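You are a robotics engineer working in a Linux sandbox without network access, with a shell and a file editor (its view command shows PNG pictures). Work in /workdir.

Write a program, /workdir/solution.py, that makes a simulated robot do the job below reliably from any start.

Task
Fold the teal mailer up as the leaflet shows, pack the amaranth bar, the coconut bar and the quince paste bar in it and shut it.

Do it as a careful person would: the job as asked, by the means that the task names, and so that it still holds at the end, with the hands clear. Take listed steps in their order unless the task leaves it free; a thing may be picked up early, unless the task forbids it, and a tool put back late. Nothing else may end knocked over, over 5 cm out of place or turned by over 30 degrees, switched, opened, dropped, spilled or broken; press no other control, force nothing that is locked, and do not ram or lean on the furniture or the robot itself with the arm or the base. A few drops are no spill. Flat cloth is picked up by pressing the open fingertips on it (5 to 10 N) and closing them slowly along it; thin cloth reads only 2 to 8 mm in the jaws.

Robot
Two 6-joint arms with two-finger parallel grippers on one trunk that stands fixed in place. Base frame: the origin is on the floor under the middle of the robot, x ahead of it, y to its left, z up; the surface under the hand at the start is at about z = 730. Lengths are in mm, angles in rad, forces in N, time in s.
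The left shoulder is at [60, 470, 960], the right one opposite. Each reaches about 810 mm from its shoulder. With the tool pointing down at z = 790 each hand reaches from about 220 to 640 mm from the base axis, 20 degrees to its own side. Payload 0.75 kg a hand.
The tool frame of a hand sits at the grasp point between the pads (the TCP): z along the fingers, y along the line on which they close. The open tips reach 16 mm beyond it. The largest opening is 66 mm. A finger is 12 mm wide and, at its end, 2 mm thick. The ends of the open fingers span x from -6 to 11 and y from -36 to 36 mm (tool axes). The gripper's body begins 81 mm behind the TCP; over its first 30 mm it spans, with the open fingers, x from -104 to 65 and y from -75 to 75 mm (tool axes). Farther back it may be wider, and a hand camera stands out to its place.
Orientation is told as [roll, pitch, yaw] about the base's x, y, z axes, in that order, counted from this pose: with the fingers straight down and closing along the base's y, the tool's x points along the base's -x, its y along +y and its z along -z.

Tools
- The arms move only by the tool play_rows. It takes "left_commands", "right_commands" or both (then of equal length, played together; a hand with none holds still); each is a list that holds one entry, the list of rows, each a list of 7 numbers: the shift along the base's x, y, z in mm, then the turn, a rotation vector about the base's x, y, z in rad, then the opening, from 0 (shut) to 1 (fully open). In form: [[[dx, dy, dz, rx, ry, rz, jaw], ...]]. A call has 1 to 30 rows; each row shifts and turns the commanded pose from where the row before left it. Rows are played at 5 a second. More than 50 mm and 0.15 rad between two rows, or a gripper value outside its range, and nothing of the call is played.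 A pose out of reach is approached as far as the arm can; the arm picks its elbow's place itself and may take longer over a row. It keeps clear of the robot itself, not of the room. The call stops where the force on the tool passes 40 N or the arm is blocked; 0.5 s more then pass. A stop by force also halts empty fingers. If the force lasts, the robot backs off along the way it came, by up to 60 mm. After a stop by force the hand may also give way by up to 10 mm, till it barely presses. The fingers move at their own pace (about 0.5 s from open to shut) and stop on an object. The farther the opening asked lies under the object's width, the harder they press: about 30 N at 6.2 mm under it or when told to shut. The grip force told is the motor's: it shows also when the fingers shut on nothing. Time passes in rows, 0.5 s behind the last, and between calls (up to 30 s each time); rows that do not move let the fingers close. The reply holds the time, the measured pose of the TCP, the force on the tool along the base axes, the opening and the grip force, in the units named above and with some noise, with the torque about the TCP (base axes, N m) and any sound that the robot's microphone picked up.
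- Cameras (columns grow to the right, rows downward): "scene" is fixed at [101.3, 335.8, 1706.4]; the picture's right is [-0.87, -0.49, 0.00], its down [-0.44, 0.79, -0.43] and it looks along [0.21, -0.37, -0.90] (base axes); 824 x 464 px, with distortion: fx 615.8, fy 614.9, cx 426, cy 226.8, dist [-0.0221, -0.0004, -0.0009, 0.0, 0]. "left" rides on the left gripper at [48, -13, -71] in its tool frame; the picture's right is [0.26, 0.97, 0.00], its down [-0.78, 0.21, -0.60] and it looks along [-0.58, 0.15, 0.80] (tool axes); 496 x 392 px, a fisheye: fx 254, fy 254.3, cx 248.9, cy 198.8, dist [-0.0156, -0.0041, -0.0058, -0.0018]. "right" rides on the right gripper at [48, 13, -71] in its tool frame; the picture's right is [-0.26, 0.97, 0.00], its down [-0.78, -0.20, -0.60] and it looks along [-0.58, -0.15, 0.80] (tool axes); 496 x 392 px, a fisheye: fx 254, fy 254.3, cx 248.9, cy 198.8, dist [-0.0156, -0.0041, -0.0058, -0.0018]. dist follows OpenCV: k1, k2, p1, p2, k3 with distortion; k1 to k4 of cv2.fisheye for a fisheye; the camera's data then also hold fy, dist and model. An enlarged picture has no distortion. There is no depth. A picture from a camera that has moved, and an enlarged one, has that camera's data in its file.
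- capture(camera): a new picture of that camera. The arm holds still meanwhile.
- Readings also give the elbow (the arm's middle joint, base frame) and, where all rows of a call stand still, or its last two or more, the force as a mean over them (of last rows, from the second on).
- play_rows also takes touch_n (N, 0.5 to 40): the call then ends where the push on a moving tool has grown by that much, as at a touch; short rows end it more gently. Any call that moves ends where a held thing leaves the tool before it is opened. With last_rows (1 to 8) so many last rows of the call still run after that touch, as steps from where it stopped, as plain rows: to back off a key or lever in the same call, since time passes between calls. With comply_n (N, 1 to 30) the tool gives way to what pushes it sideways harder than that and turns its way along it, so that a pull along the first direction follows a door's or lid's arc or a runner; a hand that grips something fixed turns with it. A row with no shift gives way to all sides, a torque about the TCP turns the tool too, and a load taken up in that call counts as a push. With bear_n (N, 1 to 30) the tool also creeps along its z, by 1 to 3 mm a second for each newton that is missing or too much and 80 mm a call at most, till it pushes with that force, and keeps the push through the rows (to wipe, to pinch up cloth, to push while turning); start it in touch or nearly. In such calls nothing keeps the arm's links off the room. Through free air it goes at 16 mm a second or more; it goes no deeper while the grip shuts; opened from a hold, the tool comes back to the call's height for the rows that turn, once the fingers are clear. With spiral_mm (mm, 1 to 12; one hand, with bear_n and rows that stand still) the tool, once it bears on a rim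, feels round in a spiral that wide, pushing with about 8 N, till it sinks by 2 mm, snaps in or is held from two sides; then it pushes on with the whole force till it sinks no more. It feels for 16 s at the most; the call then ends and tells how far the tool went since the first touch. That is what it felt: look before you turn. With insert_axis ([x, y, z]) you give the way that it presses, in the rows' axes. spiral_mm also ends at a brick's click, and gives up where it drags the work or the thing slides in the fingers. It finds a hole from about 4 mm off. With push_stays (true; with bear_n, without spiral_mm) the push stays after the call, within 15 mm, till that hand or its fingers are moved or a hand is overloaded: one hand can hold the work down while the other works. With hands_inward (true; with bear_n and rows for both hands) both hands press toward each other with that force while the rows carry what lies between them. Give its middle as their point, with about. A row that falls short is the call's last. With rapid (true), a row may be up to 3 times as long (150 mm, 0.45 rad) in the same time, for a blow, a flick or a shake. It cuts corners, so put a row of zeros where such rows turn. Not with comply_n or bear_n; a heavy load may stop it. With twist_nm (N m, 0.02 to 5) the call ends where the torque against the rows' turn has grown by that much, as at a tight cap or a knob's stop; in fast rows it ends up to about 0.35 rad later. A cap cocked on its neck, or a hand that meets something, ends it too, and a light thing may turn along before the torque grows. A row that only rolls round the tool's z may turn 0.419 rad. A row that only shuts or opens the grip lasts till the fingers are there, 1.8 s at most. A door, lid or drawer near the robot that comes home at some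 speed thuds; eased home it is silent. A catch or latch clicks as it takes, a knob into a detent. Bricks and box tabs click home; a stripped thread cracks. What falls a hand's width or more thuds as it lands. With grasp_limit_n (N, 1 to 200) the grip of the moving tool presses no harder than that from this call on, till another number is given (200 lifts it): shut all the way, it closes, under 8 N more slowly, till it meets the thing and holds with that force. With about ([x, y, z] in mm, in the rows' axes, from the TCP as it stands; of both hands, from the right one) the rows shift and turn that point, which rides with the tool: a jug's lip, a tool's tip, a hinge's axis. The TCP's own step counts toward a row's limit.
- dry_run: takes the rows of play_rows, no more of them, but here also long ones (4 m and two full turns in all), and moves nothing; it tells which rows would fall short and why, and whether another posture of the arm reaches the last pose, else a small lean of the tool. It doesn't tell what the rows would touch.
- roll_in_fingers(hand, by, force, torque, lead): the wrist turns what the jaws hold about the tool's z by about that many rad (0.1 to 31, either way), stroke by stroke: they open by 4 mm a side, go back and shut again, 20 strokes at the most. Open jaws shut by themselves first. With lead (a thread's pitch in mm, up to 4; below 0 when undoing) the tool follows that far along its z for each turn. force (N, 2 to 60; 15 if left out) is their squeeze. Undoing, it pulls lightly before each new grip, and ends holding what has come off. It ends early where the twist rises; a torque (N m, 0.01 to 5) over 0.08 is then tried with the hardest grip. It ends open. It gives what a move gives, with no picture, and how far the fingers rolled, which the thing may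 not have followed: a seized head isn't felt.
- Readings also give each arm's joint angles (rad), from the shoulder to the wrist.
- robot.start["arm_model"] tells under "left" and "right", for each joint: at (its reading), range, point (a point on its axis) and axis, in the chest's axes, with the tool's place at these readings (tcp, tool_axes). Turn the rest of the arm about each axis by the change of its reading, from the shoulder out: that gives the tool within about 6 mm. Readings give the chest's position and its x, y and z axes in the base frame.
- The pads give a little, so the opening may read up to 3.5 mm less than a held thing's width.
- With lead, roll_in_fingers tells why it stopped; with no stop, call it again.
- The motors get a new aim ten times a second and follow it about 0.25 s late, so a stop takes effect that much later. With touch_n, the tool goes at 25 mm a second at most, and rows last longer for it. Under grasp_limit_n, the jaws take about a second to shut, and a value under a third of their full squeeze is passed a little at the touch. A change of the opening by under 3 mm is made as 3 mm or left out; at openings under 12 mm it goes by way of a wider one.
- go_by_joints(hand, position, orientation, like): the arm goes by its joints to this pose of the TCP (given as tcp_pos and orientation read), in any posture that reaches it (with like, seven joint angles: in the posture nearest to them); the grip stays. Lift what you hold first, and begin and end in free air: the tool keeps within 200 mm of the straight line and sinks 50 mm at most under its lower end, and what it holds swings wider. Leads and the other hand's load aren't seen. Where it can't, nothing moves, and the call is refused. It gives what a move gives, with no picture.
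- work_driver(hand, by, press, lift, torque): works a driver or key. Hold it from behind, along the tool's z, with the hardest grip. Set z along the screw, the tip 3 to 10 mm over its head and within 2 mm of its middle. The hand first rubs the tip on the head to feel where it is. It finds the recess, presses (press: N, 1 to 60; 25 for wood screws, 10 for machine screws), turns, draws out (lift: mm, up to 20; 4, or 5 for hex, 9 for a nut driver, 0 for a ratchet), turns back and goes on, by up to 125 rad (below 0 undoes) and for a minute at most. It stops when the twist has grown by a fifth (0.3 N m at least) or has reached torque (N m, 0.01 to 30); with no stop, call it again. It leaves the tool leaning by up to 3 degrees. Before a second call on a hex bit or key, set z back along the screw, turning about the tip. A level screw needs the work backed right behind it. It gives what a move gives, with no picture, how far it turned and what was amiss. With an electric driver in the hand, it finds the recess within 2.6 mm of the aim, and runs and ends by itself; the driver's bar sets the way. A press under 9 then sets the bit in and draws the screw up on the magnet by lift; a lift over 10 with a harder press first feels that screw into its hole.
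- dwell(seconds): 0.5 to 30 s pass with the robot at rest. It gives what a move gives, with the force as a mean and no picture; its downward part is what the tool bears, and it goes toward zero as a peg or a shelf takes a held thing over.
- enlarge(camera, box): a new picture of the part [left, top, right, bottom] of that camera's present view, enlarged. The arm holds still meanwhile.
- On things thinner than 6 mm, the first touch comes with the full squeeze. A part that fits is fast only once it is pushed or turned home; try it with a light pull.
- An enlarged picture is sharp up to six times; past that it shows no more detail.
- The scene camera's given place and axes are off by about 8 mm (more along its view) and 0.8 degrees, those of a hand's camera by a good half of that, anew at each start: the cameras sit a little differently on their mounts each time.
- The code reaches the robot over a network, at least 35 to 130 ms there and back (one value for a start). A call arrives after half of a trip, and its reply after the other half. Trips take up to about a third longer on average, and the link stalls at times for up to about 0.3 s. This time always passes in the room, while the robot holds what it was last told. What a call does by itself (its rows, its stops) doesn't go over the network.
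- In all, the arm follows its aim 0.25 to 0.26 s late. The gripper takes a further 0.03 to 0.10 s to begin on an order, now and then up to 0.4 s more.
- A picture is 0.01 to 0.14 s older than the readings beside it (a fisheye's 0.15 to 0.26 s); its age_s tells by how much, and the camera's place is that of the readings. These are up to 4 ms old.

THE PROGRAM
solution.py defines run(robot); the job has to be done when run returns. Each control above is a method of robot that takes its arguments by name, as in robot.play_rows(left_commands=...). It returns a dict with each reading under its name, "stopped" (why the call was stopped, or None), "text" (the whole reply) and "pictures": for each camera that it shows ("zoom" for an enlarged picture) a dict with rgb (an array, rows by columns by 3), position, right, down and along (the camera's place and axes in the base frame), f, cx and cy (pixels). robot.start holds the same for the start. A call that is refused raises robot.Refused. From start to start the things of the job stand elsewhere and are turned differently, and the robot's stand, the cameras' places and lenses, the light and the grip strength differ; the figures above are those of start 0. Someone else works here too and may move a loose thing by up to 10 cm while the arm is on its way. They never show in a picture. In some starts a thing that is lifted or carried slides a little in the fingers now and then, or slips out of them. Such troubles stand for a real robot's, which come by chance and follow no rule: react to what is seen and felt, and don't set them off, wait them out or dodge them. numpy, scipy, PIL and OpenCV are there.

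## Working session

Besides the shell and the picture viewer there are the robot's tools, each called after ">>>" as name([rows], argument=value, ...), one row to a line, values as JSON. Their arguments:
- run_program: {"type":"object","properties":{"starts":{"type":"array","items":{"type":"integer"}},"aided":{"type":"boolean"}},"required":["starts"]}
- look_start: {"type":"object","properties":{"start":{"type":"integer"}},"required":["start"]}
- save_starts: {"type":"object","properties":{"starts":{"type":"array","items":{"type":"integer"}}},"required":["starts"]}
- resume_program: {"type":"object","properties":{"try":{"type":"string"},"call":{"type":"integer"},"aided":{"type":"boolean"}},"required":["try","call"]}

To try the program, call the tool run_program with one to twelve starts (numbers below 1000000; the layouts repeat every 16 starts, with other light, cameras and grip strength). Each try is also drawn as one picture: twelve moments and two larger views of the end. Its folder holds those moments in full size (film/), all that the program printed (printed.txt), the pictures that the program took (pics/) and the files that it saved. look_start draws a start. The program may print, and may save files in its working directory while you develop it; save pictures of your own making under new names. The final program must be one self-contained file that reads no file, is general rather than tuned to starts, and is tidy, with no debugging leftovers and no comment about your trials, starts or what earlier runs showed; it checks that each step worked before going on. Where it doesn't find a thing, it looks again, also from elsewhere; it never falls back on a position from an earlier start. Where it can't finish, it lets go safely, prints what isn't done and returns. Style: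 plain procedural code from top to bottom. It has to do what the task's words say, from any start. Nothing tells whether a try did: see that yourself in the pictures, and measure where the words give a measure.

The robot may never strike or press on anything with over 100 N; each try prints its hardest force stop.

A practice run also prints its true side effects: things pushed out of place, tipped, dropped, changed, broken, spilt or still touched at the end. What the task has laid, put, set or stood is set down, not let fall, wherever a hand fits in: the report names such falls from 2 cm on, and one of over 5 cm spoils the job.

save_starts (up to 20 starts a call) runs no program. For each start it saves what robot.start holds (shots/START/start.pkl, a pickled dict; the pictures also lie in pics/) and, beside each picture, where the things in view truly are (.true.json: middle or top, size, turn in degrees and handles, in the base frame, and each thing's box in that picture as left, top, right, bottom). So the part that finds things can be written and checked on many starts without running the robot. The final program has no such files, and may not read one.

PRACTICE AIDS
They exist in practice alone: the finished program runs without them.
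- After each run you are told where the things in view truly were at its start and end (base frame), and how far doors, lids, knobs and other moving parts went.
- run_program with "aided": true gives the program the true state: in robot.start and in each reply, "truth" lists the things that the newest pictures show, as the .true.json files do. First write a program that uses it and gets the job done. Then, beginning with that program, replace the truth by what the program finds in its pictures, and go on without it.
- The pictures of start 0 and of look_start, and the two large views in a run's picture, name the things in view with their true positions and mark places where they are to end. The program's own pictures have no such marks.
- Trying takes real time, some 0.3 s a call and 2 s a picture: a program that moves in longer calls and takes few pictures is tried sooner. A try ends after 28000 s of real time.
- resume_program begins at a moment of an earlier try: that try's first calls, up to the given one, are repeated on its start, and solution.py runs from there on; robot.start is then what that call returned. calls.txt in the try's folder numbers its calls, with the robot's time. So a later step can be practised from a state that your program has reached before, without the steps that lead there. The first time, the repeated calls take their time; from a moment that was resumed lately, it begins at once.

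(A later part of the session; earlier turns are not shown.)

View /tmp/a.png

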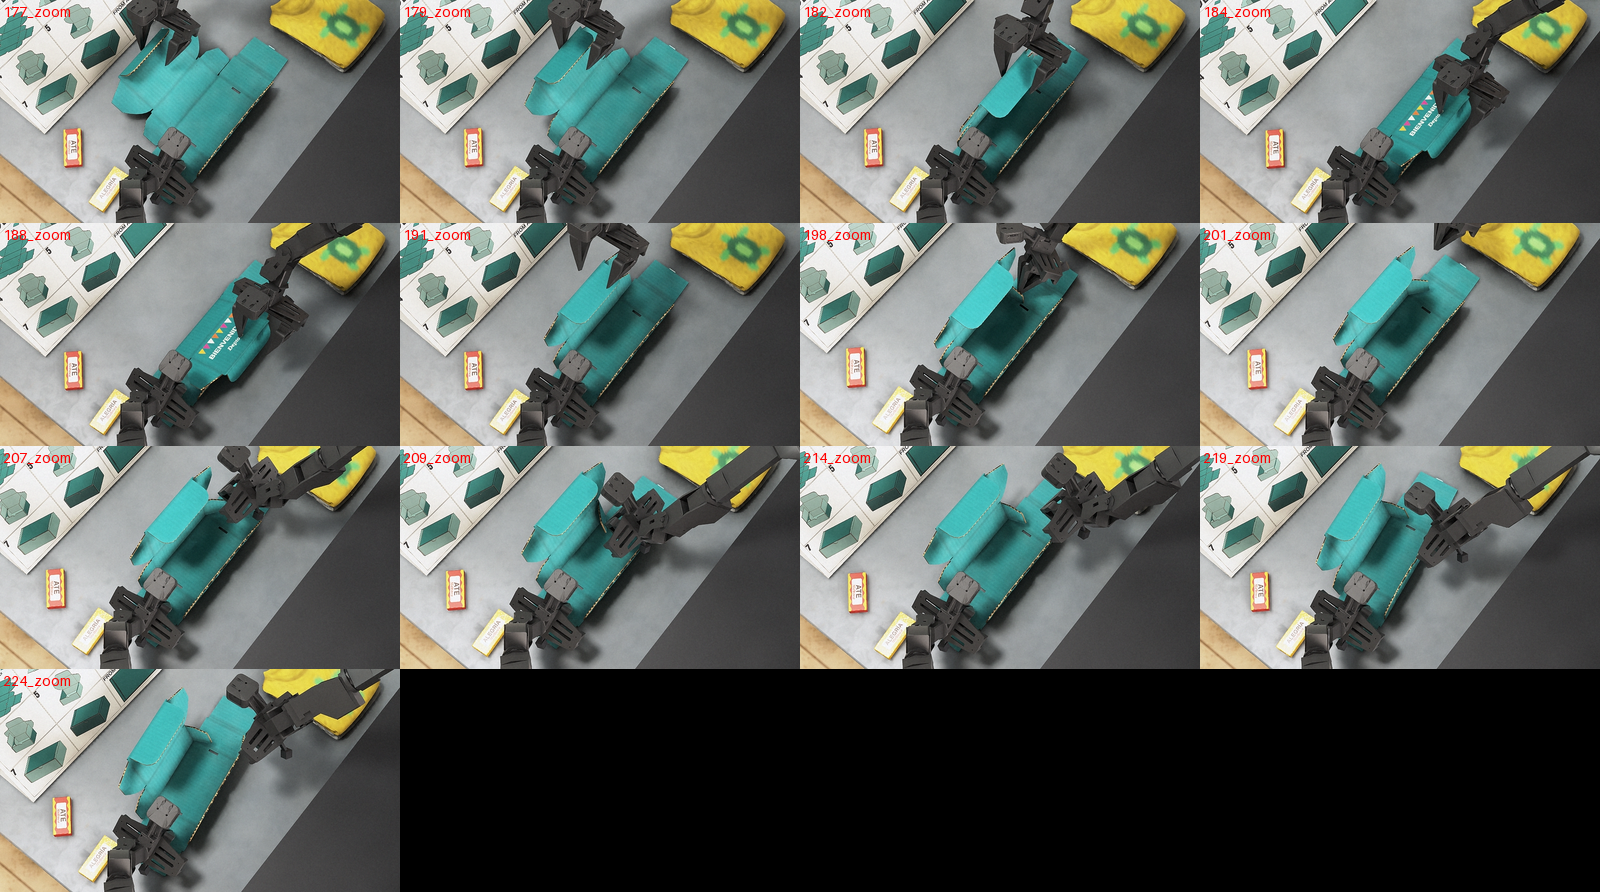

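```bash
cd /workdir; ls; wc -l src/*.py dev/*.py; cat src/a_geom.py src/b_arm.py
```

```text
__pycache__
dev
geo.py
pics
runs
shots
show.py
solution.py
src
start0
   160 src/a_geom.py
   236 src/b_arm.py
   191 src/c_see.py
   190 src/d_track.py
    81 src/e_drag.py
    51 src/f_fold.py
    66 dev/base.py
    15 dev/e1.py
    19 dev/e10.py
    14 dev/e2.py
    21 dev/e3.py
    10 dev/e4.py
    18 dev/e5.py
    15 dev/e6.py
    17 dev/e7.py
    24 dev/e8.py
    20 dev/e9.py
    42 dev/exp.py
     2 dev/f1.py
    34 dev/f2.py
    33 dev/f3.py
    38 dev/f4.py
    31 dev/f5.py
    45 dev/f6.py
    37 dev/hand.py
    55 dev/harness.py
    28 dev/kin.py
    13 dev/lay.py
     4 dev/lib.py
    15 dev/lib2.py
    77 dev/model.py
    13 dev/mont.py
   134 dev/mot.py
    47 dev/mot2.py
    15 dev/p1.py
    23 dev/p2.py
    10 dev/p3.py
    16 dev/p4.py
    19 dev/p5.py
    13 dev/p6.py
    16 dev/p7.py
    13 dev/p8.py
    63 dev/pl.py
    49 dev/pl2.py
    21 dev/rect.py
    21 dev/rect2.py
    14 dev/t1.py
    14 dev/t10.py
    17 dev/t11.py
    17 dev/t2.py
    56 dev/t3.py
    14 dev/t4.py
    22 dev/t5.py
     5 dev/t6.py
    11 dev/t7.py
    29 dev/t8.py
    10 dev/t9.py
     9 dev/u1.py
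    21 dev/u2.py
     6 dev/u3.py
    31 dev/u4.py
  2351 total
import time
from types import SimpleNamespace

import cv2
import numpy as np
from scipy.optimize import least_squares
from scipy.spatial.transform import Rotation

LEFT, RIGHT = 'left', 'right'
SIDE = {LEFT: 1, RIGHT: -1}
OTHER = {LEFT: RIGHT, RIGHT: LEFT}
UP = np.array([0., 0., 1.])

world = SimpleNamespace()                       # robot, newest reply, scene camera
box = SimpleNamespace()                         # the mailer's place and crease angles
arms = {hand: SimpleNamespace() for hand in SIDE}


class GiveUp(Exception):
    """A step can't be finished."""


# ---------------------------------------------------------------- geometry

def unit(v):
    return np.asarray(v, float) / np.linalg.norm(v)


def turn_by(vector):
    return cv2.Rodrigues(np.asarray(vector, float))[0]


def turn_of(matrix):
    return Rotation.from_matrix(matrix).as_rotvec()


def about_y(angle):
    c, s = np.cos(angle), np.sin(angle)
    return np.array([[c, 0, s], [0, 1, 0], [-s, 0, c]])


def about_z(angle):
    c, s = np.cos(angle), np.sin(angle)
    return np.array([[c, -s, 0], [s, c, 0], [0, 0, 1]])


def heading(matrix):
    return np.arctan2(matrix[1, 0], matrix[0, 0])


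def inside(polygon, points):
    a, b = polygon[None], np.roll(polygon, -1, 0)[None]
    x, y = points[:, :1], points[:, 1:2]
    cut = a[..., 0] + (b[..., 0] - a[..., 0]) * (y - a[..., 1]) / (b[..., 1] - a[..., 1] + 1e-9)
    return (((a[..., 1] > y) != (b[..., 1] > y)) & (x < cut)).sum(1) % 2 == 1


# ---------------------------------------------------------------- the mailer
# The mailer's frame lies in the middle of its floor: x to the right wall, y to the lid, z up.

HALF_CARD = 1.5


def mailer_panels():
    """Each panel's parent, a point on its crease, the crease's direction and its flat outline."""
    def mirrored(half):
        return half + [(-x, y) for x, y in half[::-1]]

    table = {
        'floor': (None, (0, 0), (0, 0), mirrored([(83.3, -51.5), (83.3, 51.5)])),
        'front': ('floor', (0, -51.5), (-1, 0), mirrored(
            [(1, -99.2), (6, -100.8), (9.4, -104.4), (11.2, -110.1), (80.3, -110.1), (80.3, -51.5)])),
        'back': ('floor', (0, 51.5), (1, 0), mirrored([(80.3, 51.5), (80.3, 110.6)])),
        'lid': ('back', (0, 110.6), (1, 0), mirrored([(72.6, 110.6), (72.6, 210)])),
        'tuck': ('lid', (0, 210), (1, 0), mirrored(
            [(67.5, 210), (67.5, 241.4), (65.9, 249.3), (61, 256.6), (54.2, 261.2), (45.7, 262.9)]))}
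    for hand, side in SIDE.items():
        for name, parent, crease, outline in (
                ('outer', 'floor', 83.3,
                 [(83.3, -51.6), (89, -53), (142.4, -53), (142.4, 53), (89, 53), (83.3, 51.6)]),
                ('top', hand + ' outer', 142.4, [(142.4, -48.7), (149.2, -48.4), (149.2, 48.4), (142.4, 48.7)]),
                ('inner', hand + ' top', 149.2, [(149.2, -48.4), (205.6, -45.5), (205.6, 45.5), (149.2, 48.4)]),
                ('front ear', 'front', 79.9,
                 [(79.9, -108), (101.8, -106.8), (127, -92.4), (127, -59), (122.8, -54.7), (79.9, -54.7)]),
                ('back ear', 'back', 79.9,
                 [(79.9, 54.7), (122.8, 54.7), (127, 59), (127, 92.4), (101.8, 106.8), (79.9, 108)]),
                ('wing', 'lid', 72.1,
                 [(72.1, 113.4), (80, 114.4), (85.8, 116.7), (96.6, 123.6), (105.8, 132.6), (114, 143),
                  (121.9, 155.6), (121.9, 186), (72.1, 204.2)])):
            table[f'{hand} {name}'] = (parent, (-side * crease, 0), (0, side),
                                       [(-side * x, y) for x, y in outline][::-side])
    return {name: SimpleNamespace(parent=parent, pivot=np.array([*pivot, 0.]), axis=np.array([*axis, 0.]),
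                                  outline=np.array(outline, float))
            for name, (parent, pivot, axis, outline) in table.items()}


PANELS = mailer_panels()


def panel_frames(angles):
    """Turn and shift that bring each panel from the flat blank to its folded place."""
    frames = {None: (np.eye(3), np.zeros(3))}
    for name, panel in PANELS.items():
        fold = turn_by(panel.axis * np.radians(angles.get(name, 0)))
        turn, shift = frames[panel.parent]
        frames[name] = (turn @ fold, turn @ (panel.pivot - fold @ panel.pivot) + shift)
    del frames[None]
    return frames


def cut_edges():
    """Points along the blank's outline: their panel's number, place and outward direction."""
    found = []
    for number, panel in enumerate(PANELS.values()):
        for a, b in zip(panel.outline, np.roll(panel.outline, -1, 0)):
            count = int(np.linalg.norm(b - a) / 4.5)
            along = unit(b - a)
            found += [(number, *(a + (b - a) * (i + .5) / count), 0, along[1], -along[0], 0) for i in range(count)]
    found = np.array(found)
    free = ~np.any([inside(panel.outline, found[:, 1:3] + .8 * found[:, 4:6]) for panel in PANELS.values()], 0)
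    return found[free, 0].astype(int), found[free, 1:4], found[free, 4:7]


EDGE_PANEL, EDGE_POINT, EDGE_OUT = cut_edges()


def at(x, y, z):
    """A point of the mailer's frame in the base frame."""
    return box.centre + box.turn @ [x, y, z]


def in_box(point):
    return (point - box.centre) @ box.turn


def on_panel(name, point, angles=None):
    """Where a point of the flat blank is now, or would be with some crease angles changed."""
    turn, shift = panel_frames({**box.angles, **(angles or {})})[name]
    return at(*(turn @ np.asarray(point, float) + shift))


def tilt(lean, toward):
    side = np.radians(toward)
    return turn_by(np.radians(lean) * np.array([-np.sin(side), np.cos(side), 0]))


def leaning(lean, toward, spin):
    """Fingers down, the camera on the side `spin`, the wrist leant to the side `toward` (degrees)."""
    return tilt(lean, toward) @ about_z(np.radians(spin)) @ np.diag([1., -1, -1])


def tool(hand, lean, toward, spin, second_lean=(0, 0)):
    """The same in the mailer's frame, and then leant to another side: told for the right hand, mirrored for the left."""
    turn = tilt(*second_lean) @ leaning(lean, toward, spin)
    return box.turn @ (turn if hand == RIGHT else np.diag([-1, 1, 1]) @ turn @ np.diag([1, -1, 1]))


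def own(hand, x, y, z=0.):
    """A point told for the right hand's half of the mailer, in this hand's half."""
    return np.array([-SIDE[hand] * x, y, z], float)

# ---------------------------------------------------------------- the arms

DOWN = np.diag([-1., 1., -1.])                  # the tool's axes at orientation zero
TIP = np.array([3.5, 0, 17.3])                  # between the fingers' ends, in the tool frame
OPENING = 66.
LINKS = np.array([(0, 0, 0), (60, 0, 300), (0, 0, 0), (0, 0, 300), (0, 0, 0), (0, 0, 200.)])
STIFFNESS = np.array([240, 265, 227, 60, 80, 20.])              # N m per rad
FRICTION = np.array([3.5, 17.3, 7.8, 4.6, 4.9, 5.8]) * 1e-3     # how far a moving joint trails for it
SHOULDER_STOP, ELBOW_STRAIGHT = 1.215, .3
ERROR_SPREAD = np.array([.02, .02, .02, .04, .04, .04, 4, 4, 3, 1.5, 1.5, 1.5])


def shoulder(hand):
    return np.array([60., 470 * SIDE[hand], 960])


def forward(hand, joints):
    place, turn = shoulder(hand), np.eye(3)
    for number, (angle, link) in enumerate(zip(joints, LINKS)):
        turn = turn @ (about_y(angle) if number in (1, 2, 4) else about_z(-SIDE[hand] * angle))
        place = place + turn @ link
    return place, turn


def inverse(hand, place, turn, near=None):
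    """The joint angles for a pose of the TCP, or None out of reach."""
    side, upper, bend = SIDE[hand], np.hypot(60, 300), np.arctan2(60, 300)
    wrist = place - 200 * turn[:, 2] - shoulder(hand)
    span = np.linalg.norm(wrist)
    if span > upper + 299.5:
        return None
    swing = np.arctan2(wrist[1], wrist[0])
    lift = (np.arctan2(np.hypot(*wrist[:2]), wrist[2]) - bend
            - np.arccos(np.clip((upper ** 2 + span ** 2 - 300 ** 2) / (2 * upper * span), -1, 1)))
    elbow = np.pi + bend - np.arccos(np.clip((upper ** 2 + 300 ** 2 - span ** 2) / (600 * upper), -1, 1))
    rest = (about_z(swing) @ about_y(lift + elbow)).T @ turn
    postures = [np.array([-side * swing, lift, elbow, -side * np.arctan2(g * rest[1, 2], g * rest[0, 2]),
                          g * np.arccos(np.clip(rest[2, 2], -1, 1)),
                          -side * np.arctan2(g * rest[2, 1], -g * rest[2, 0])]) for g in (1, -1)]
    return postures[0] if near is None else min(postures, key=lambda q: np.abs(q - near)[3:5].sum())


def read_pose(hand):
    reply = world.reply
    return (np.array(reply[hand + '_tcp_pos'], float),
            Rotation.from_euler('xyz', reply[hand + '_orientation']).as_matrix() @ DOWN)


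def read_joints(hand):
    told = np.delete(np.array(world.reply[hand + '_joint angles'], float), 2)
    exact = inverse(hand, *read_pose(hand), told)
    return told if exact is None else exact


def tip_at(hand, joints, errors=None):
    """The fingertips' true pose at these readings, given the arm's measured errors."""
    errors = arms[hand].errors if errors is None else errors
    place, turn = forward(hand, joints + errors[:6])
    return place + errors[6:9] + turn @ (errors[9:] + TIP), turn


def tip_pose(hand, joints=None):
    place, turn = tip_at(hand, read_joints(hand) if joints is None else joints)
    return place + arms[hand].offset, turn


def joints_for(hand, tip, turn, near=None):
    arm = arms[hand]
    joints = inverse(hand, tip - arm.offset - arm.errors[6:9] - turn @ (arm.errors[9:] + TIP), turn, near)
    if joints is None or joints[1] - arm.errors[1] > SHOULDER_STOP or joints[2] - arm.errors[2] < ELBOW_STRAIGHT:
        raise GiveUp(f'a place is out of the {hand} arm\'s reach')
    return joints - arm.errors[:6]


def giving(joints, work):
    """How far the soft joints give under the load whose work (N m) at a posture is `work`."""
    return np.array([work(joints + nudge) - work(joints) for nudge in 1e-5 * np.eye(6)]) / 1e-5 / STIFFNESS


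def leads(hand, joints):
    """How far the command has to be ahead of each joint, when it rises and when it falls."""
    def weight(q):
        place, turn = forward(hand, q)
        return 3.01 * np.cos(q[1]) - .6 * np.sin(q[1]) + .00525 * place[2] - .606 * turn[2, 2] - .019 * turn[2, 0]

    sag = giving(joints, weight)
    return sag + np.outer([1, -1], FRICTION + .22 * np.abs(sag)) + arms[hand].extra_leads


def trail(hand):
    """How far the commanded joints are ahead of the read ones."""
    joints = read_joints(hand)
    commanded = inverse(hand, *arms[hand].command, joints)
    return leads(hand, joints).mean(0) if commanded is None else commanded - joints


def anchor(hand):
    """Plan on from where the arm has really got to, without load."""
    arm = arms[hand]
    arm.joints = arm.aim = read_joints(hand)
    arm.travelled, arm.push = np.zeros(6), np.zeros(3)
    rising, falling = leads(hand, arm.joints)
    arm.slack = np.clip((trail(hand) - falling) / (rising - falling), 0, 1)


def row_to(hand, joints, jaw, push):
    """The rows to one posture: each joint's command is led by its friction, its sag and the push."""
    arm = arms[hand]
    aim = joints + (giving(joints, lambda q: tip_at(hand, q)[0] @ push / 1000) if push.any() else 0)
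    change = aim - arm.aim
    moves = np.abs(change) > .0012
    arm.slack = np.where(moves, change > 0, arm.slack)
    arm.travelled = np.where(moves, change + arm.travelled * (change * arm.travelled > 0), arm.travelled)
    rising, falling = leads(hand, joints)
    place, turn = forward(hand, aim + falling + arm.slack * (rising - falling))
    shift, twist = place - arm.command[0], turn_of(turn @ arm.command[1].T)
    count = int(max(np.linalg.norm(shift) / 48, np.linalg.norm(twist) / .145)) + 1
    arm.command, arm.aim = (place, turn), np.where(moves, aim, arm.aim)
    arm.joints, arm.jaw, arm.push = joints, jaw, push
    return [[*map(float, shift / count), *map(float, twist / count), float(jaw)]] * count


def rows_to(hand, tip=None, turn=None, jaw=None, push=None, step=10):
    """Rows straight from the planned pose to a new one; what isn't given is kept."""
    arm, rows = arms[hand], []
    (old_tip, old_turn), old_jaw, old_push = tip_pose(hand, arm.joints), arm.jaw, arm.push
    arm.turn = arm.turn if turn is None else turn
    shift = np.zeros(3) if tip is None else tip - old_tip
    twist = turn_of(arm.turn @ old_turn.T)
    opening = 0 if jaw is None else jaw - old_jaw
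    load = np.zeros(3) if push is None else push - old_push
    count = int(max(np.linalg.norm(shift) / step, 130 * np.linalg.norm(twist) / step, np.linalg.norm(load) / 4.1)) + 1
    for part in np.arange(1, count + 1) / count:
        joints = joints_for(hand, old_tip + shift * part, turn_by(twist * part) @ old_turn, arm.joints)
        rows += row_to(hand, joints, np.clip(old_jaw + opening * part, 0, 1), old_push + load * part)
    return rows


def command_outright(hand, joints):
    """Go to these joint angles; after it the commanded pose is known, whatever it was before."""
    arm = arms[hand]
    arm.command = forward(hand, joints)
    world.reply = world.robot.go_by_joints(
        hand=hand, position=arm.command[0].tolist(), like=np.insert(joints, 2, 0).tolist(),
        orientation=Rotation.from_matrix(arm.command[1] @ DOWN).as_euler('xyz').tolist())
    anchor(hand)


def resync(hand):
    """In free air, after a call that has changed the commanded pose by itself."""
    command_outright(hand, read_joints(hand) + leads(hand, read_joints(hand)).mean(0))


def play(rows, **options):
    """Play the rows of one hand or both. False if they were cut short."""
    length = max(map(len, rows.values()))
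    rows = {hand: part + [[0.] * 6 + part[-1][6:]] * (length - len(part)) for hand, part in rows.items()}
    for first in range(0, length, 30):
        reply = world.reply = world.robot.play_rows(
            **{hand + '_commands': [part[first:first + 30]] for hand, part in rows.items()}, **options)
        if reply['stopped'] or 'out of reach' in reply['text']:
            note('CUT', reply['stopped'], [l for l in reply['text'].split('\n') if not l.startswith(('left', 'right', 'chest', 'clock'))])
            for hand in rows:
                arms[hand].command = read_pose(hand)
                anchor(hand)
            return False
    return True


def move(hand, *tips, **how):
    return play({hand: [row for tip in tips or [None] for row in rows_to(hand, tip, **how)]})


def learn_leads(hand):
    """After a move through free air: how far each joint has trailed in the direction that it went."""
    arm, behind = arms[hand], trail(hand)
    LEADLOG.append((hand, arm.joints, arm.travelled, behind, leads(hand, arm.joints)))
    rising = arm.travelled > 0
    miss = np.clip(behind - np.where(rising, *leads(hand, arm.joints)), -.012, .012) * (np.abs(arm.travelled) > .015)
    arm.extra_leads = arm.extra_leads + miss * np.where([rising, ~rising], .5, .1)
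    anchor(hand)


def place_tip(hand, tip, turn=None, jaw=None, tries=2, step=15):
    """Straight through free air, and once more if the tip isn't there."""
    for _ in range(tries):
        anchor(hand)
        move(hand, tip, turn=turn, jaw=jaw, step=step)
        learn_leads(hand)
        if np.linalg.norm(tip_pose(hand)[0] - tip) < 1:
            break


def rows_by_joints(hand, tip, turn, jaw):
    arm = arms[hand]
    anchor(hand)
    start, goal = arm.joints, joints_for(hand, tip, turn)
    count = int(max(np.linalg.norm(tip - tip_pose(hand)[0]) / 40, np.abs(goal - start).max() / .13)) + 1
    arm.turn = turn
    return [row for i in range(count)
            for row in row_to(hand, start + (goal - start) * (i + 1) / count, arm.jaw if jaw is None else jaw, arm.push)]


def travel(hand, tip, turn, jaw=None):
    """A long way through free air, straight in the joints."""
    travel_both({hand: (tip, turn, jaw)})


def travel_both(goals):
    play({hand: rows_by_joints(hand, *goal) for hand, goal in goals.items()})
    for hand in goals:
        learn_leads(hand)


def touch_down(hand, point, force):
    """Lower the tip onto a level face at this point and press; the height at which it stands."""
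    play({hand: rows_to(hand, point, step=6) + rows_to(hand, push=-force * UP)})
    return tip_pose(hand)[0][2]


def lift(hand, height, step=20):
    anchor(hand)
    move(hand, tip_pose(hand)[0] + height * UP, step=step)


def draw_back(hand, length, step=20):
    """Leave along the fingers' own line."""
    anchor(hand)
    tip, turn = tip_pose(hand)
    move(hand, tip - length * turn[:, 2], step=step)


def wait(seconds):
    world.reply = world.robot.dwell(seconds=seconds)
```

```bash
cd /workdir; cat src/c_see.py src/d_track.py
```

```text
# ---------------------------------------------------------------- pictures

def project(picture, points, camera):
    """Pixels of points, for a camera pose (place, axes) given in the points' frame."""
    q = (np.atleast_2d(points) - camera[0]) @ camera[1]
    model, k = picture.get('model'), picture.get('dist')
    if model == 'fisheye':
        off = np.hypot(q[:, 0], q[:, 1]) + 1e-9
        angle = np.arctan2(off, q[:, 2])
        x, y = q[:, :2].T * angle * np.polyval([*k[3::-1], 1], angle ** 2) / off
    else:
        x, y = q[:, :2].T / np.maximum(q[:, 2], 1e-3)
        if model is not None:
            r2 = np.minimum(x * x + y * y, 2)
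            gain = 1 + r2 * (k[0] + r2 * (k[1] + r2 * k[4]))
            x, y = (x * gain + 2 * k[2] * x * y + k[3] * (r2 + 2 * x * x),
                    y * gain + k[2] * (r2 + 2 * y * y) + 2 * k[3] * x * y)
    return np.column_stack([picture['f'] * x + picture['cx'], picture.get('fy', picture['f']) * y + picture['cy']])


def told_camera(picture):
    axes = np.column_stack([picture['right'], picture['down'], picture['along']]).astype(float)
    u, _, v = np.linalg.svd(axes)
    return np.array(picture['position'], float), u @ v


def sample(image, pixels):
    """Values of a one-channel image at pixels of any shape; nan outside it."""
    flat = pixels.reshape(-1, pixels.shape[-2], 2).astype(np.float32)
    values = cv2.remap(image, flat[..., 0], flat[..., 1], cv2.INTER_LINEAR, borderValue=float('nan'))
    return values.reshape(pixels.shape[:-1])


def colours(picture):
    """Per pixel: the amount of teal, its share of the brightness, and the brightness."""
    if 'teal' not in picture:
        r, g, b = cv2.split(cv2.GaussianBlur(picture['rgb'].astype(np.float32), (0, 0), .6))
        picture['teal'] = (.6 * g + .4 * b - r, (np.minimum(g, 1.15 * b) - r) / (g + 25),
                           np.maximum(np.maximum(r, g), b))
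    return picture['teal']


def edge_points(angles, eye, chosen=slice(None)):
    """The outline of the faces turned to the eye: points, outward and lengthwise directions."""
    frames = list(panel_frames(angles).values())
    turns = np.array([frame[0] for frame in frames])[EDGE_PANEL[chosen]]
    points = np.einsum('nij,nj->ni', turns, EDGE_POINT[chosen]) + np.array([f[1] for f in frames])[EDGE_PANEL[chosen]]
    out, normal = np.einsum('nij,nj->ni', turns, EDGE_OUT[chosen]), turns[:, :, 2]
    facing = np.sign(((eye - points) * normal).sum(1))
    return points + HALF_CARD * facing[:, None] * normal, out, np.cross(normal, out)


def in_plain_sight(points, angles, eye):
    seen = np.ones(len(points), bool)
    for panel, (turn, shift) in zip(PANELS.values(), panel_frames(angles).values()):
        local, source = (points - shift) @ turn, (eye - shift) @ turn
        behind = np.flatnonzero(seen & (local[:, 2] * np.sign(source[2]) < -.5))
        part = local[behind, 2:] / (local[behind, 2:] - source[2])
        seen[behind] = ~inside(panel.outline, (local[behind] + part * (source - local[behind]))[:, :2])
    return seen


def edge_pixels(picture, camera, angles):
    """For the outline points in sight: their numbers, pixels, outward directions and pixels per mm."""
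    points, out, along = edge_points(angles, camera[0])
    pixels = project(picture, points, camera)
    tangent = project(picture, points + along, camera) - pixels
    across = np.column_stack([tangent[:, 1], -tangent[:, 0]]) / (np.linalg.norm(tangent, axis=1)[:, None] + 1e-9)
    spread = ((project(picture, points + out, camera) - pixels) * across).sum(1)
    scale = picture['f'] / np.linalg.norm(points - camera[0], axis=1)
    height, width = picture['rgb'].shape[:2]
    usable = (np.abs(spread) > .12 * scale) & (np.abs(pixels - [width / 2, height / 2]) < [width / 2 - 3, height / 2 - 3]).all(1)
    if picture.get('model') == 'fisheye':
        usable &= np.linalg.norm(pixels - [picture['cx'], picture['cy']], axis=1) < .49 * width
    chosen = np.flatnonzero(usable)
    chosen = chosen[in_plain_sight(points[chosen], angles, camera[0])]
    return chosen, pixels[chosen], (across * np.sign(spread)[:, None])[chosen], scale[chosen]


def find_edges(picture, pixels, outward, reach):
    """From each pixel, the way along `outward` to where teal ends; nan if not within `reach` pixels."""
    amount, share, bright = colours(picture)
    steps = np.arange(-np.ceil(reach.max()) - 3, np.ceil(reach.max()) + 3.1, .5)
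    probes = pixels[:, None] + outward[:, None] * steps[None, :, None]
    amount, share, bright = sample(amount, probes), sample(share, probes), sample(bright, probes)
    middle = steps[5:-5]
    fall = np.nan_to_num(amount[:, 3:-7] - amount[:, 7:-3]) / (np.nan_to_num(amount[:, :-10]).clip(0) + 20)
    good = (share[:, :-10] > .2) & (np.minimum(share[:, 10:], share[:, 8:-2]) < .6 * share[:, :-10])
    score = np.where(good & (np.abs(middle) < reach[:, None] + .5), fall * np.exp(-.35 * (middle / reach[:, None]) ** 2), 0)
    best, rows = np.clip(score.argmax(1), 1, len(middle) - 2), np.arange(len(pixels))
    before, peak, after = fall[rows, best - 1], fall[rows, best], fall[rows, best + 1]
    fine = np.clip(.5 * (before - after) / np.minimum(before - 2 * peak + after, -1e-6), -1, 1)
    return np.where(score.max(1) > .12, middle[best] + .5 * fine, np.nan)


def fit_outline(picture, camera, angles, spread, loose=None, reaches=(12, 8, 5, 3, 2, 1.5), pivot=(0, 0, 0)):
    """Refine a camera's pose in the mailer's frame, and the crease angles named in `loose`.

    `spread` tells how far the pose may be off (shifts in mm, turns about `pivot` in rad) and
    `loose` the same for angles. Gives the pose, the angles, the number of outline points that
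    fit, and what remains uncertain of each value."""
    names, pivot = list(loose or {}), np.asarray(pivot, float)
    spread = np.array([*spread, *[loose[name] for name in names]], float)
    nudges = np.diag([.02] * 3 + [1e-4] * 3 + [.02] * len(names))

    def state(x):
        turn = turn_by(x[3:6])
        return ((pivot + turn @ (camera[0] - pivot) + x[:3], turn @ camera[1]),
                {**angles, **{name: angles.get(name, 0) + change for name, change in zip(names, x[6:])}})

    def misses(x):
        pose, folded = state(x)
        return ((project(picture, edge_points(folded, eye, chosen)[0], pose) - targets) * outward).sum(1) / noise

    x, fitting, information = np.zeros(len(spread)), 0, np.diag(spread ** -2)
    for reach in reaches:
        eye = state(x)[0][0]
        chosen, pixels, outward, scale = edge_pixels(picture, *state(x))
        if len(chosen) < 8:
            break
        ways = find_edges(picture, pixels, outward, np.clip(reach * scale, 2.5, 45))
        found = ~np.isnan(ways)
        chosen, outward, noise = chosen[found], outward[found], np.hypot(.6, .5 * scale[found])
        targets = pixels[found] + outward * ways[found, None]
        if len(chosen) < 8:
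            break
        for _ in range(3):
            miss = misses(x)
            slopes = np.column_stack([(misses(x + nudge) - miss) / nudge.sum() for nudge in nudges])
            weight = .3 / (1 + (miss / max(reach / 2.5, .8)) ** 2)
            information = (slopes.T * weight) @ slopes + np.diag(spread ** -2)
            x = x - np.linalg.solve(information, (slopes.T * weight) @ miss + x / spread ** 2)
        fitting = int((np.abs(misses(x)) < 1.2).sum())
    return *state(x), fitting, np.sqrt(np.diag(np.linalg.inv(information)))


# The fingers as the hand's camera sees them: outline points in the tool frame and their directions.

def finger_outline(width):
    points, directions = [], []
    for side in (1, -1):
        face = width / 2 - .08
        for a in np.linspace(2, 36, 18):
            points.append([8.5 + .209 * a, side * (face + .99 + .408 * a), TIP[2] - a])
            directions.append([.209, side * .408, -1])
        for a in np.linspace(.15, .85, 7):
            points.append([8.5 - 10.05 * a, side * face, TIP[2]])
            directions.append([1, 0, 0])
        for a in np.linspace(2, 44, 18):
            points.append([-1.55 - .339 * a, side * (face + .088 * a), TIP[2] - a])
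            directions.append([.339, -side * .088, 1])
    return np.array(points), np.array(directions)


def measure_mount(hand, picture):
    """Where the hand's camera really sits in the tool frame, from the open fingers in its picture."""
    place, turn = read_pose(hand)
    told = told_camera(picture)
    nominal = ((told[0] - place) @ turn, turn.T @ told[1])
    points, directions = finger_outline(world.reply[hand + '_width'])

    def mount(x):
        return nominal[0] + x[:3], turn_by(x[3:]) @ nominal[1]

    def outline(x):
        pixels = project(picture, points, mount(x))
        tangent = project(picture, points + .1 * directions, mount(x)) - pixels
        across = np.column_stack([tangent[:, 1], -tangent[:, 0]]) / np.linalg.norm(tangent, axis=1)[:, None]
        middles = np.repeat(pixels.reshape(2, -1, 2).mean(1), len(points) // 2, 0)
        return pixels, across * np.sign(((pixels - middles) * across).sum(1))[:, None]

    def contrast(x):
        pixels, out = outline(x)
        return np.nansum(np.clip(sample(shade, pixels + 3 * out) - sample(shade, pixels - 3 * out), -.5, .5))

    bright = colours(picture)[2]
    shade, sideways = np.log(bright + 30), np.arange(-10, 10.1, 1.25)
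    x = max((np.r_[nominal[1] @ [a, b, c], 0, 0, 0] for a in sideways for b in sideways for c in (-9, -4.5, 0, 4.5, 9)),
            key=contrast)
    for reach in (7, 4, 2, 2):
        pixels, out = outline(x)
        steps = np.arange(-reach - 1, reach + 1.1, .25)
        values = sample(bright, pixels[:, None] + out[:, None] * steps[None, :, None])
        rise = np.nan_to_num(values[:, 4:] - values[:, :-4])
        targets, clear = pixels + out * steps[2:-2][rise.argmax(1), None], rise.max(1) > 8
        x = least_squares(lambda x: np.r_[((project(picture, points, mount(x)) - targets) * out).sum(1) * clear,
                                          x / [8, 8, 8, .008, .008, .008]],
                          x, loss='cauchy', f_scale=max(.7, reach / 5), x_scale=[1, 1, 1, .005, .005, .005]).x
    return mount(x)


# ---------------------------------------------------------------- keeping track of the mailer

TABLE = 730.
GRID_STEP = 4.
GRID = np.stack(np.meshgrid(np.arange(-100, 1000, GRID_STEP), np.arange(-800, 600, GRID_STEP), indexing='ij'), -1)


def from_above(image, picture, camera, height):
    """An image laid out on the level plane at this height, one value per grid cell."""
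    points = np.column_stack([GRID.reshape(-1, 2), np.full(GRID[..., 0].size, height)])
    pixels = project(picture, points, camera)
    pixels[(points - camera[0]) @ camera[1][:, 2] < 20] = -9
    return sample(image, pixels.reshape(GRID.shape))


def search_mailer(picture, camera, turns, radius):
    """The place whose outline covers the teal best, within `radius` of the present one, and how well."""
    teal = from_above(colours(picture)[1], picture, camera, box.centre[2])
    evidence = np.where(np.isnan(teal), 0, np.where(teal > .22, 1, -.5)).astype(np.float32)
    far = np.linalg.norm(GRID - box.centre[:2], axis=2) > radius
    frames, eye, best = panel_frames(box.angles), camera[0] - box.centre, (-np.inf,)
    for change in turns:
        turn, shape = about_z(change) @ box.turn, np.zeros((161, 161), np.uint8)
        for name, panel in PANELS.items():
            corners = (np.pad(panel.outline, ((0, 0), (0, 1))) @ frames[name][0].T + frames[name][1]) @ turn.T
            shadow = corners + (corners - eye) * corners[:, 2:] / (eye[2] - corners[:, 2:])
            cv2.fillPoly(shape, [np.round((shadow[:, 1::-1] / GRID_STEP + 80) * 16).astype(np.int32)], 1, shift=4)
        pattern = 2. * shape - cv2.dilate(shape, np.ones((11, 11), np.uint8))
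        match = np.where(far, -np.inf, cv2.filter2D(evidence, -1, pattern.astype(np.float32), borderType=0))
        cell = np.unravel_index(match.argmax(), match.shape)
        if match[cell] > best[0]:
            best = (match[cell], np.array([*GRID[cell], box.centre[2]]), turn, match[cell] / shape.sum())
    return best[1:]


def in_box_frame(camera):
    return in_box(camera[0]), box.turn.T @ camera[1]


def scene_view():
    return world.robot.capture(camera='scene')['pictures']['scene']


def scene_zoom(points, margin):
    """An enlarged scene picture of these points and `margin` mm around them."""
    picture = world.scene_picture
    height, width = picture['rgb'].shape[:2]
    pixels = project(picture, points, world.scene_camera)
    room = margin * picture['f'] / np.linalg.norm(np.mean(points, 0) - world.scene_camera[0])
    low, high = pixels.min(0) - room, pixels.max(0) + room
    half = np.array([width, height]) / 2 * np.clip(((high - low) / [width, height]).max(), 1 / 6, .99)
    middle = np.clip((low + high) / 2, half, [width, height] - half)
    area = [float(v) for v in (*(middle - half), *(middle + half))]
    return world.robot.enlarge(camera='scene', box=area)['pictures']['zoom']


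def mailer_zoom(margin=25):
    return scene_zoom(edge_points(box.angles, UP)[0] @ box.turn.T + box.centre, margin)


def set_box_by(seen, camera):
    """Put the mailer where a camera, seen at this pose in its frame, says."""
    box.turn = about_z(heading(camera[1] @ seen[1].T))
    box.centre = np.array([*(camera[0] - box.turn @ seen[0])[:2], box.centre[2]])


def watch(loose=None, picture=None, shift=6.):
    """Measure the mailer's place and some crease angles with the scene camera."""
    picture = picture or mailer_zoom()
    seen, box.angles, fitting, doubt = fit_outline(
        picture, in_box_frame(world.scene_camera), box.angles, (shift, shift, .01, 1e-5, 1e-5, shift / 120), loose)
    set_box_by(seen, world.scene_camera)
    return fitting


def hand_view(hand):
    """A picture from the hand's camera at rest, and where that camera is thought to be."""
    time.sleep(.25)
    picture = world.robot.capture(camera=hand)['pictures'][hand]
    return picture, hand_camera(hand)


def hand_camera(hand):
    (tip, turn), mount = tip_pose(hand), arms[hand].mount
    return tip + turn @ (mount[0] - TIP), turn @ mount[1]


def tip_by_camera(hand, camera):
    mount = arms[hand].mount
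    turn = camera[1] @ mount[1].T
    return camera[0] - turn @ (mount[0] - TIP), turn


def sighting_misses(hand, sightings, errors):
    misses = [errors / ERROR_SPREAD]
    for joints, seen_tip, seen_turn in sightings:
        tip, turn = tip_at(hand, joints, errors)
        misses += [(tip - seen_tip) / 1.5, turn_of(turn @ seen_turn.T) / .008]
    return np.concatenate(misses)


def look(hand, loose=None):
    """Measure with the hand's camera where the mailer lies beside its fingertips, and some crease angles."""
    picture, camera = hand_view(hand)
    tip = tip_pose(hand)[0]
    seen, angles, fitting, doubt = fit_outline(picture, in_box_frame(camera), box.angles, (5, 5, 2.5, .015, .015, .03),
                                               loose, pivot=in_box(tip))
    seen_tip = tip_by_camera(hand, seen)[0]
    note('look', hand, fitting, doubt[:3], 'moved', seen_tip - in_box(tip), 'offset', arms[hand].offset @ box.turn)
    if fitting < 25:
        return False
    box.angles, box.turn = angles, about_z(heading(camera[1] @ seen[1].T))
    shift = tip - at(*seen_tip)
    box.centre, arms[hand].offset = box.centre + shift * [1, 1, 0], arms[hand].offset - shift * UP
    return True


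# ---------------------------------------------------------------- getting ready

def aside(hand):
    return np.array([350., 290 * SIDE[hand] - 30, 960]), DOWN


def stand_aside(*hands, jaw=None):
    travel_both({hand: (*aside(hand), jaw) for hand in hands or SIDE})


def begin(robot):
    world.robot, world.reply = robot, robot.start
    world.scene_picture = robot.start['pictures']['scene']
    world.scene_camera = told_camera(world.scene_picture)
    box.centre, box.turn, box.angles = np.array([400, -100, TABLE + HALF_CARD]), np.eye(3), {}
    for hand, arm in arms.items():
        arm.errors, arm.offset = np.zeros(12), np.zeros(3)
        arm.extra_leads = np.zeros((2, 6)) + [0, -.0066, .001, .001, -.001, 0]
        arm.jaw, arm.turn = .95, DOWN
        command_outright(hand, joints_for(hand, *aside(hand)))


def find_blank():
    """Find the flat blank in the scene picture; gives that camera's pose in the blank's frame."""
    box.centre, box.turn, quality = search_mailer(scene_view(), world.scene_camera, np.radians(np.arange(0, 360, 4)), 500)
    if quality < .35:
        raise GiveUp('the flat mailer is not to be seen')
    picture, seen = mailer_zoom(40), in_box_frame(world.scene_camera)
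    seen = fit_outline(picture, seen, {}, (20, 20, 12, .005, .005, .05), reaches=(20, 14, 9, 6))[0]
    seen, _, fitting, doubt = fit_outline(picture, seen, {}, (20, 20, 12, .012, .012, .05))
    note('scene', quality, fitting, doubt)
    return seen


def survey():
    """Look at the flat blank from several poses; that gives its place, the arms' errors and the scene camera's."""
    scene_seen, sightings = find_blank(), {hand: [] for hand in SIDE}
    middle = np.array([np.clip(box.centre[0], 330, 380), np.clip(box.centre[1], -110, -40), box.centre[2]])
    for hand, side in SIDE.items():
        for place, lean, spin in (((40, 70, 150), 18, 0), ((10, 20, 100), 35, -55), ((60, 50, 110), 25, 35)):
            travel(hand, middle + np.multiply(place, (1, side, 1)), leaning(lean, 100 * side, 180 + spin * side))
            time.sleep(.25)
            picture = world.robot.capture(camera=hand)['pictures'][hand]
            if not hasattr(arms[hand], 'mount'):
                arms[hand].mount = measure_mount(hand, picture)
            camera = hand_camera(hand)
            centre, turn, _ = search_mailer(picture, camera, np.radians(np.arange(-10, 11, 2.5)), 70)
            seen = (camera[0] - centre) @ turn, turn.T @ camera[1]
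            seen = fit_outline(picture, seen, {}, (15, 15, 12, .06, .06, .06), reaches=(25, 18, 12, 8))[0]
            seen, _, fitting, doubt = fit_outline(picture, seen, {}, (15, 15, 12, .06, .06, .06))
            note('survey', hand, fitting, doubt[:3])
            if fitting >= 50:
                sightings[hand].append((read_joints(hand), *tip_by_camera(hand, seen)))
        stand_aside(hand)
        if not sightings[hand]:
            raise GiveUp(f'the {hand} camera does not see the mailer')

    def placed(x, hand):
        return [(joints, x[:3] + about_z(x[3]) @ tip, about_z(x[3]) @ turn) for joints, tip, turn in sightings[hand]]

    def misses(x):
        return np.concatenate([[(x[2] - TABLE - HALF_CARD) / 3]] + [
            sighting_misses(hand, placed(x, hand), errors) for hand, errors in zip(SIDE, x[4:].reshape(2, -1))])

    x = least_squares(misses, np.r_[box.centre, heading(box.turn), np.zeros(24)], loss='soft_l1',
                      x_scale=np.r_[5, 5, 5, .02, ERROR_SPREAD, ERROR_SPREAD]).x
    box.centre, box.turn = x[:3], about_z(x[3])
    world.scene_camera = at(*scene_seen[0]), box.turn @ scene_seen[1]
    for hand, errors in zip(SIDE, x[4:].reshape(2, -1)):
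        arms[hand].errors = errors
        note(hand, errors[:6] * 1e3, errors[6:], sighting_misses(hand, placed(x, hand), errors)[12:])
```

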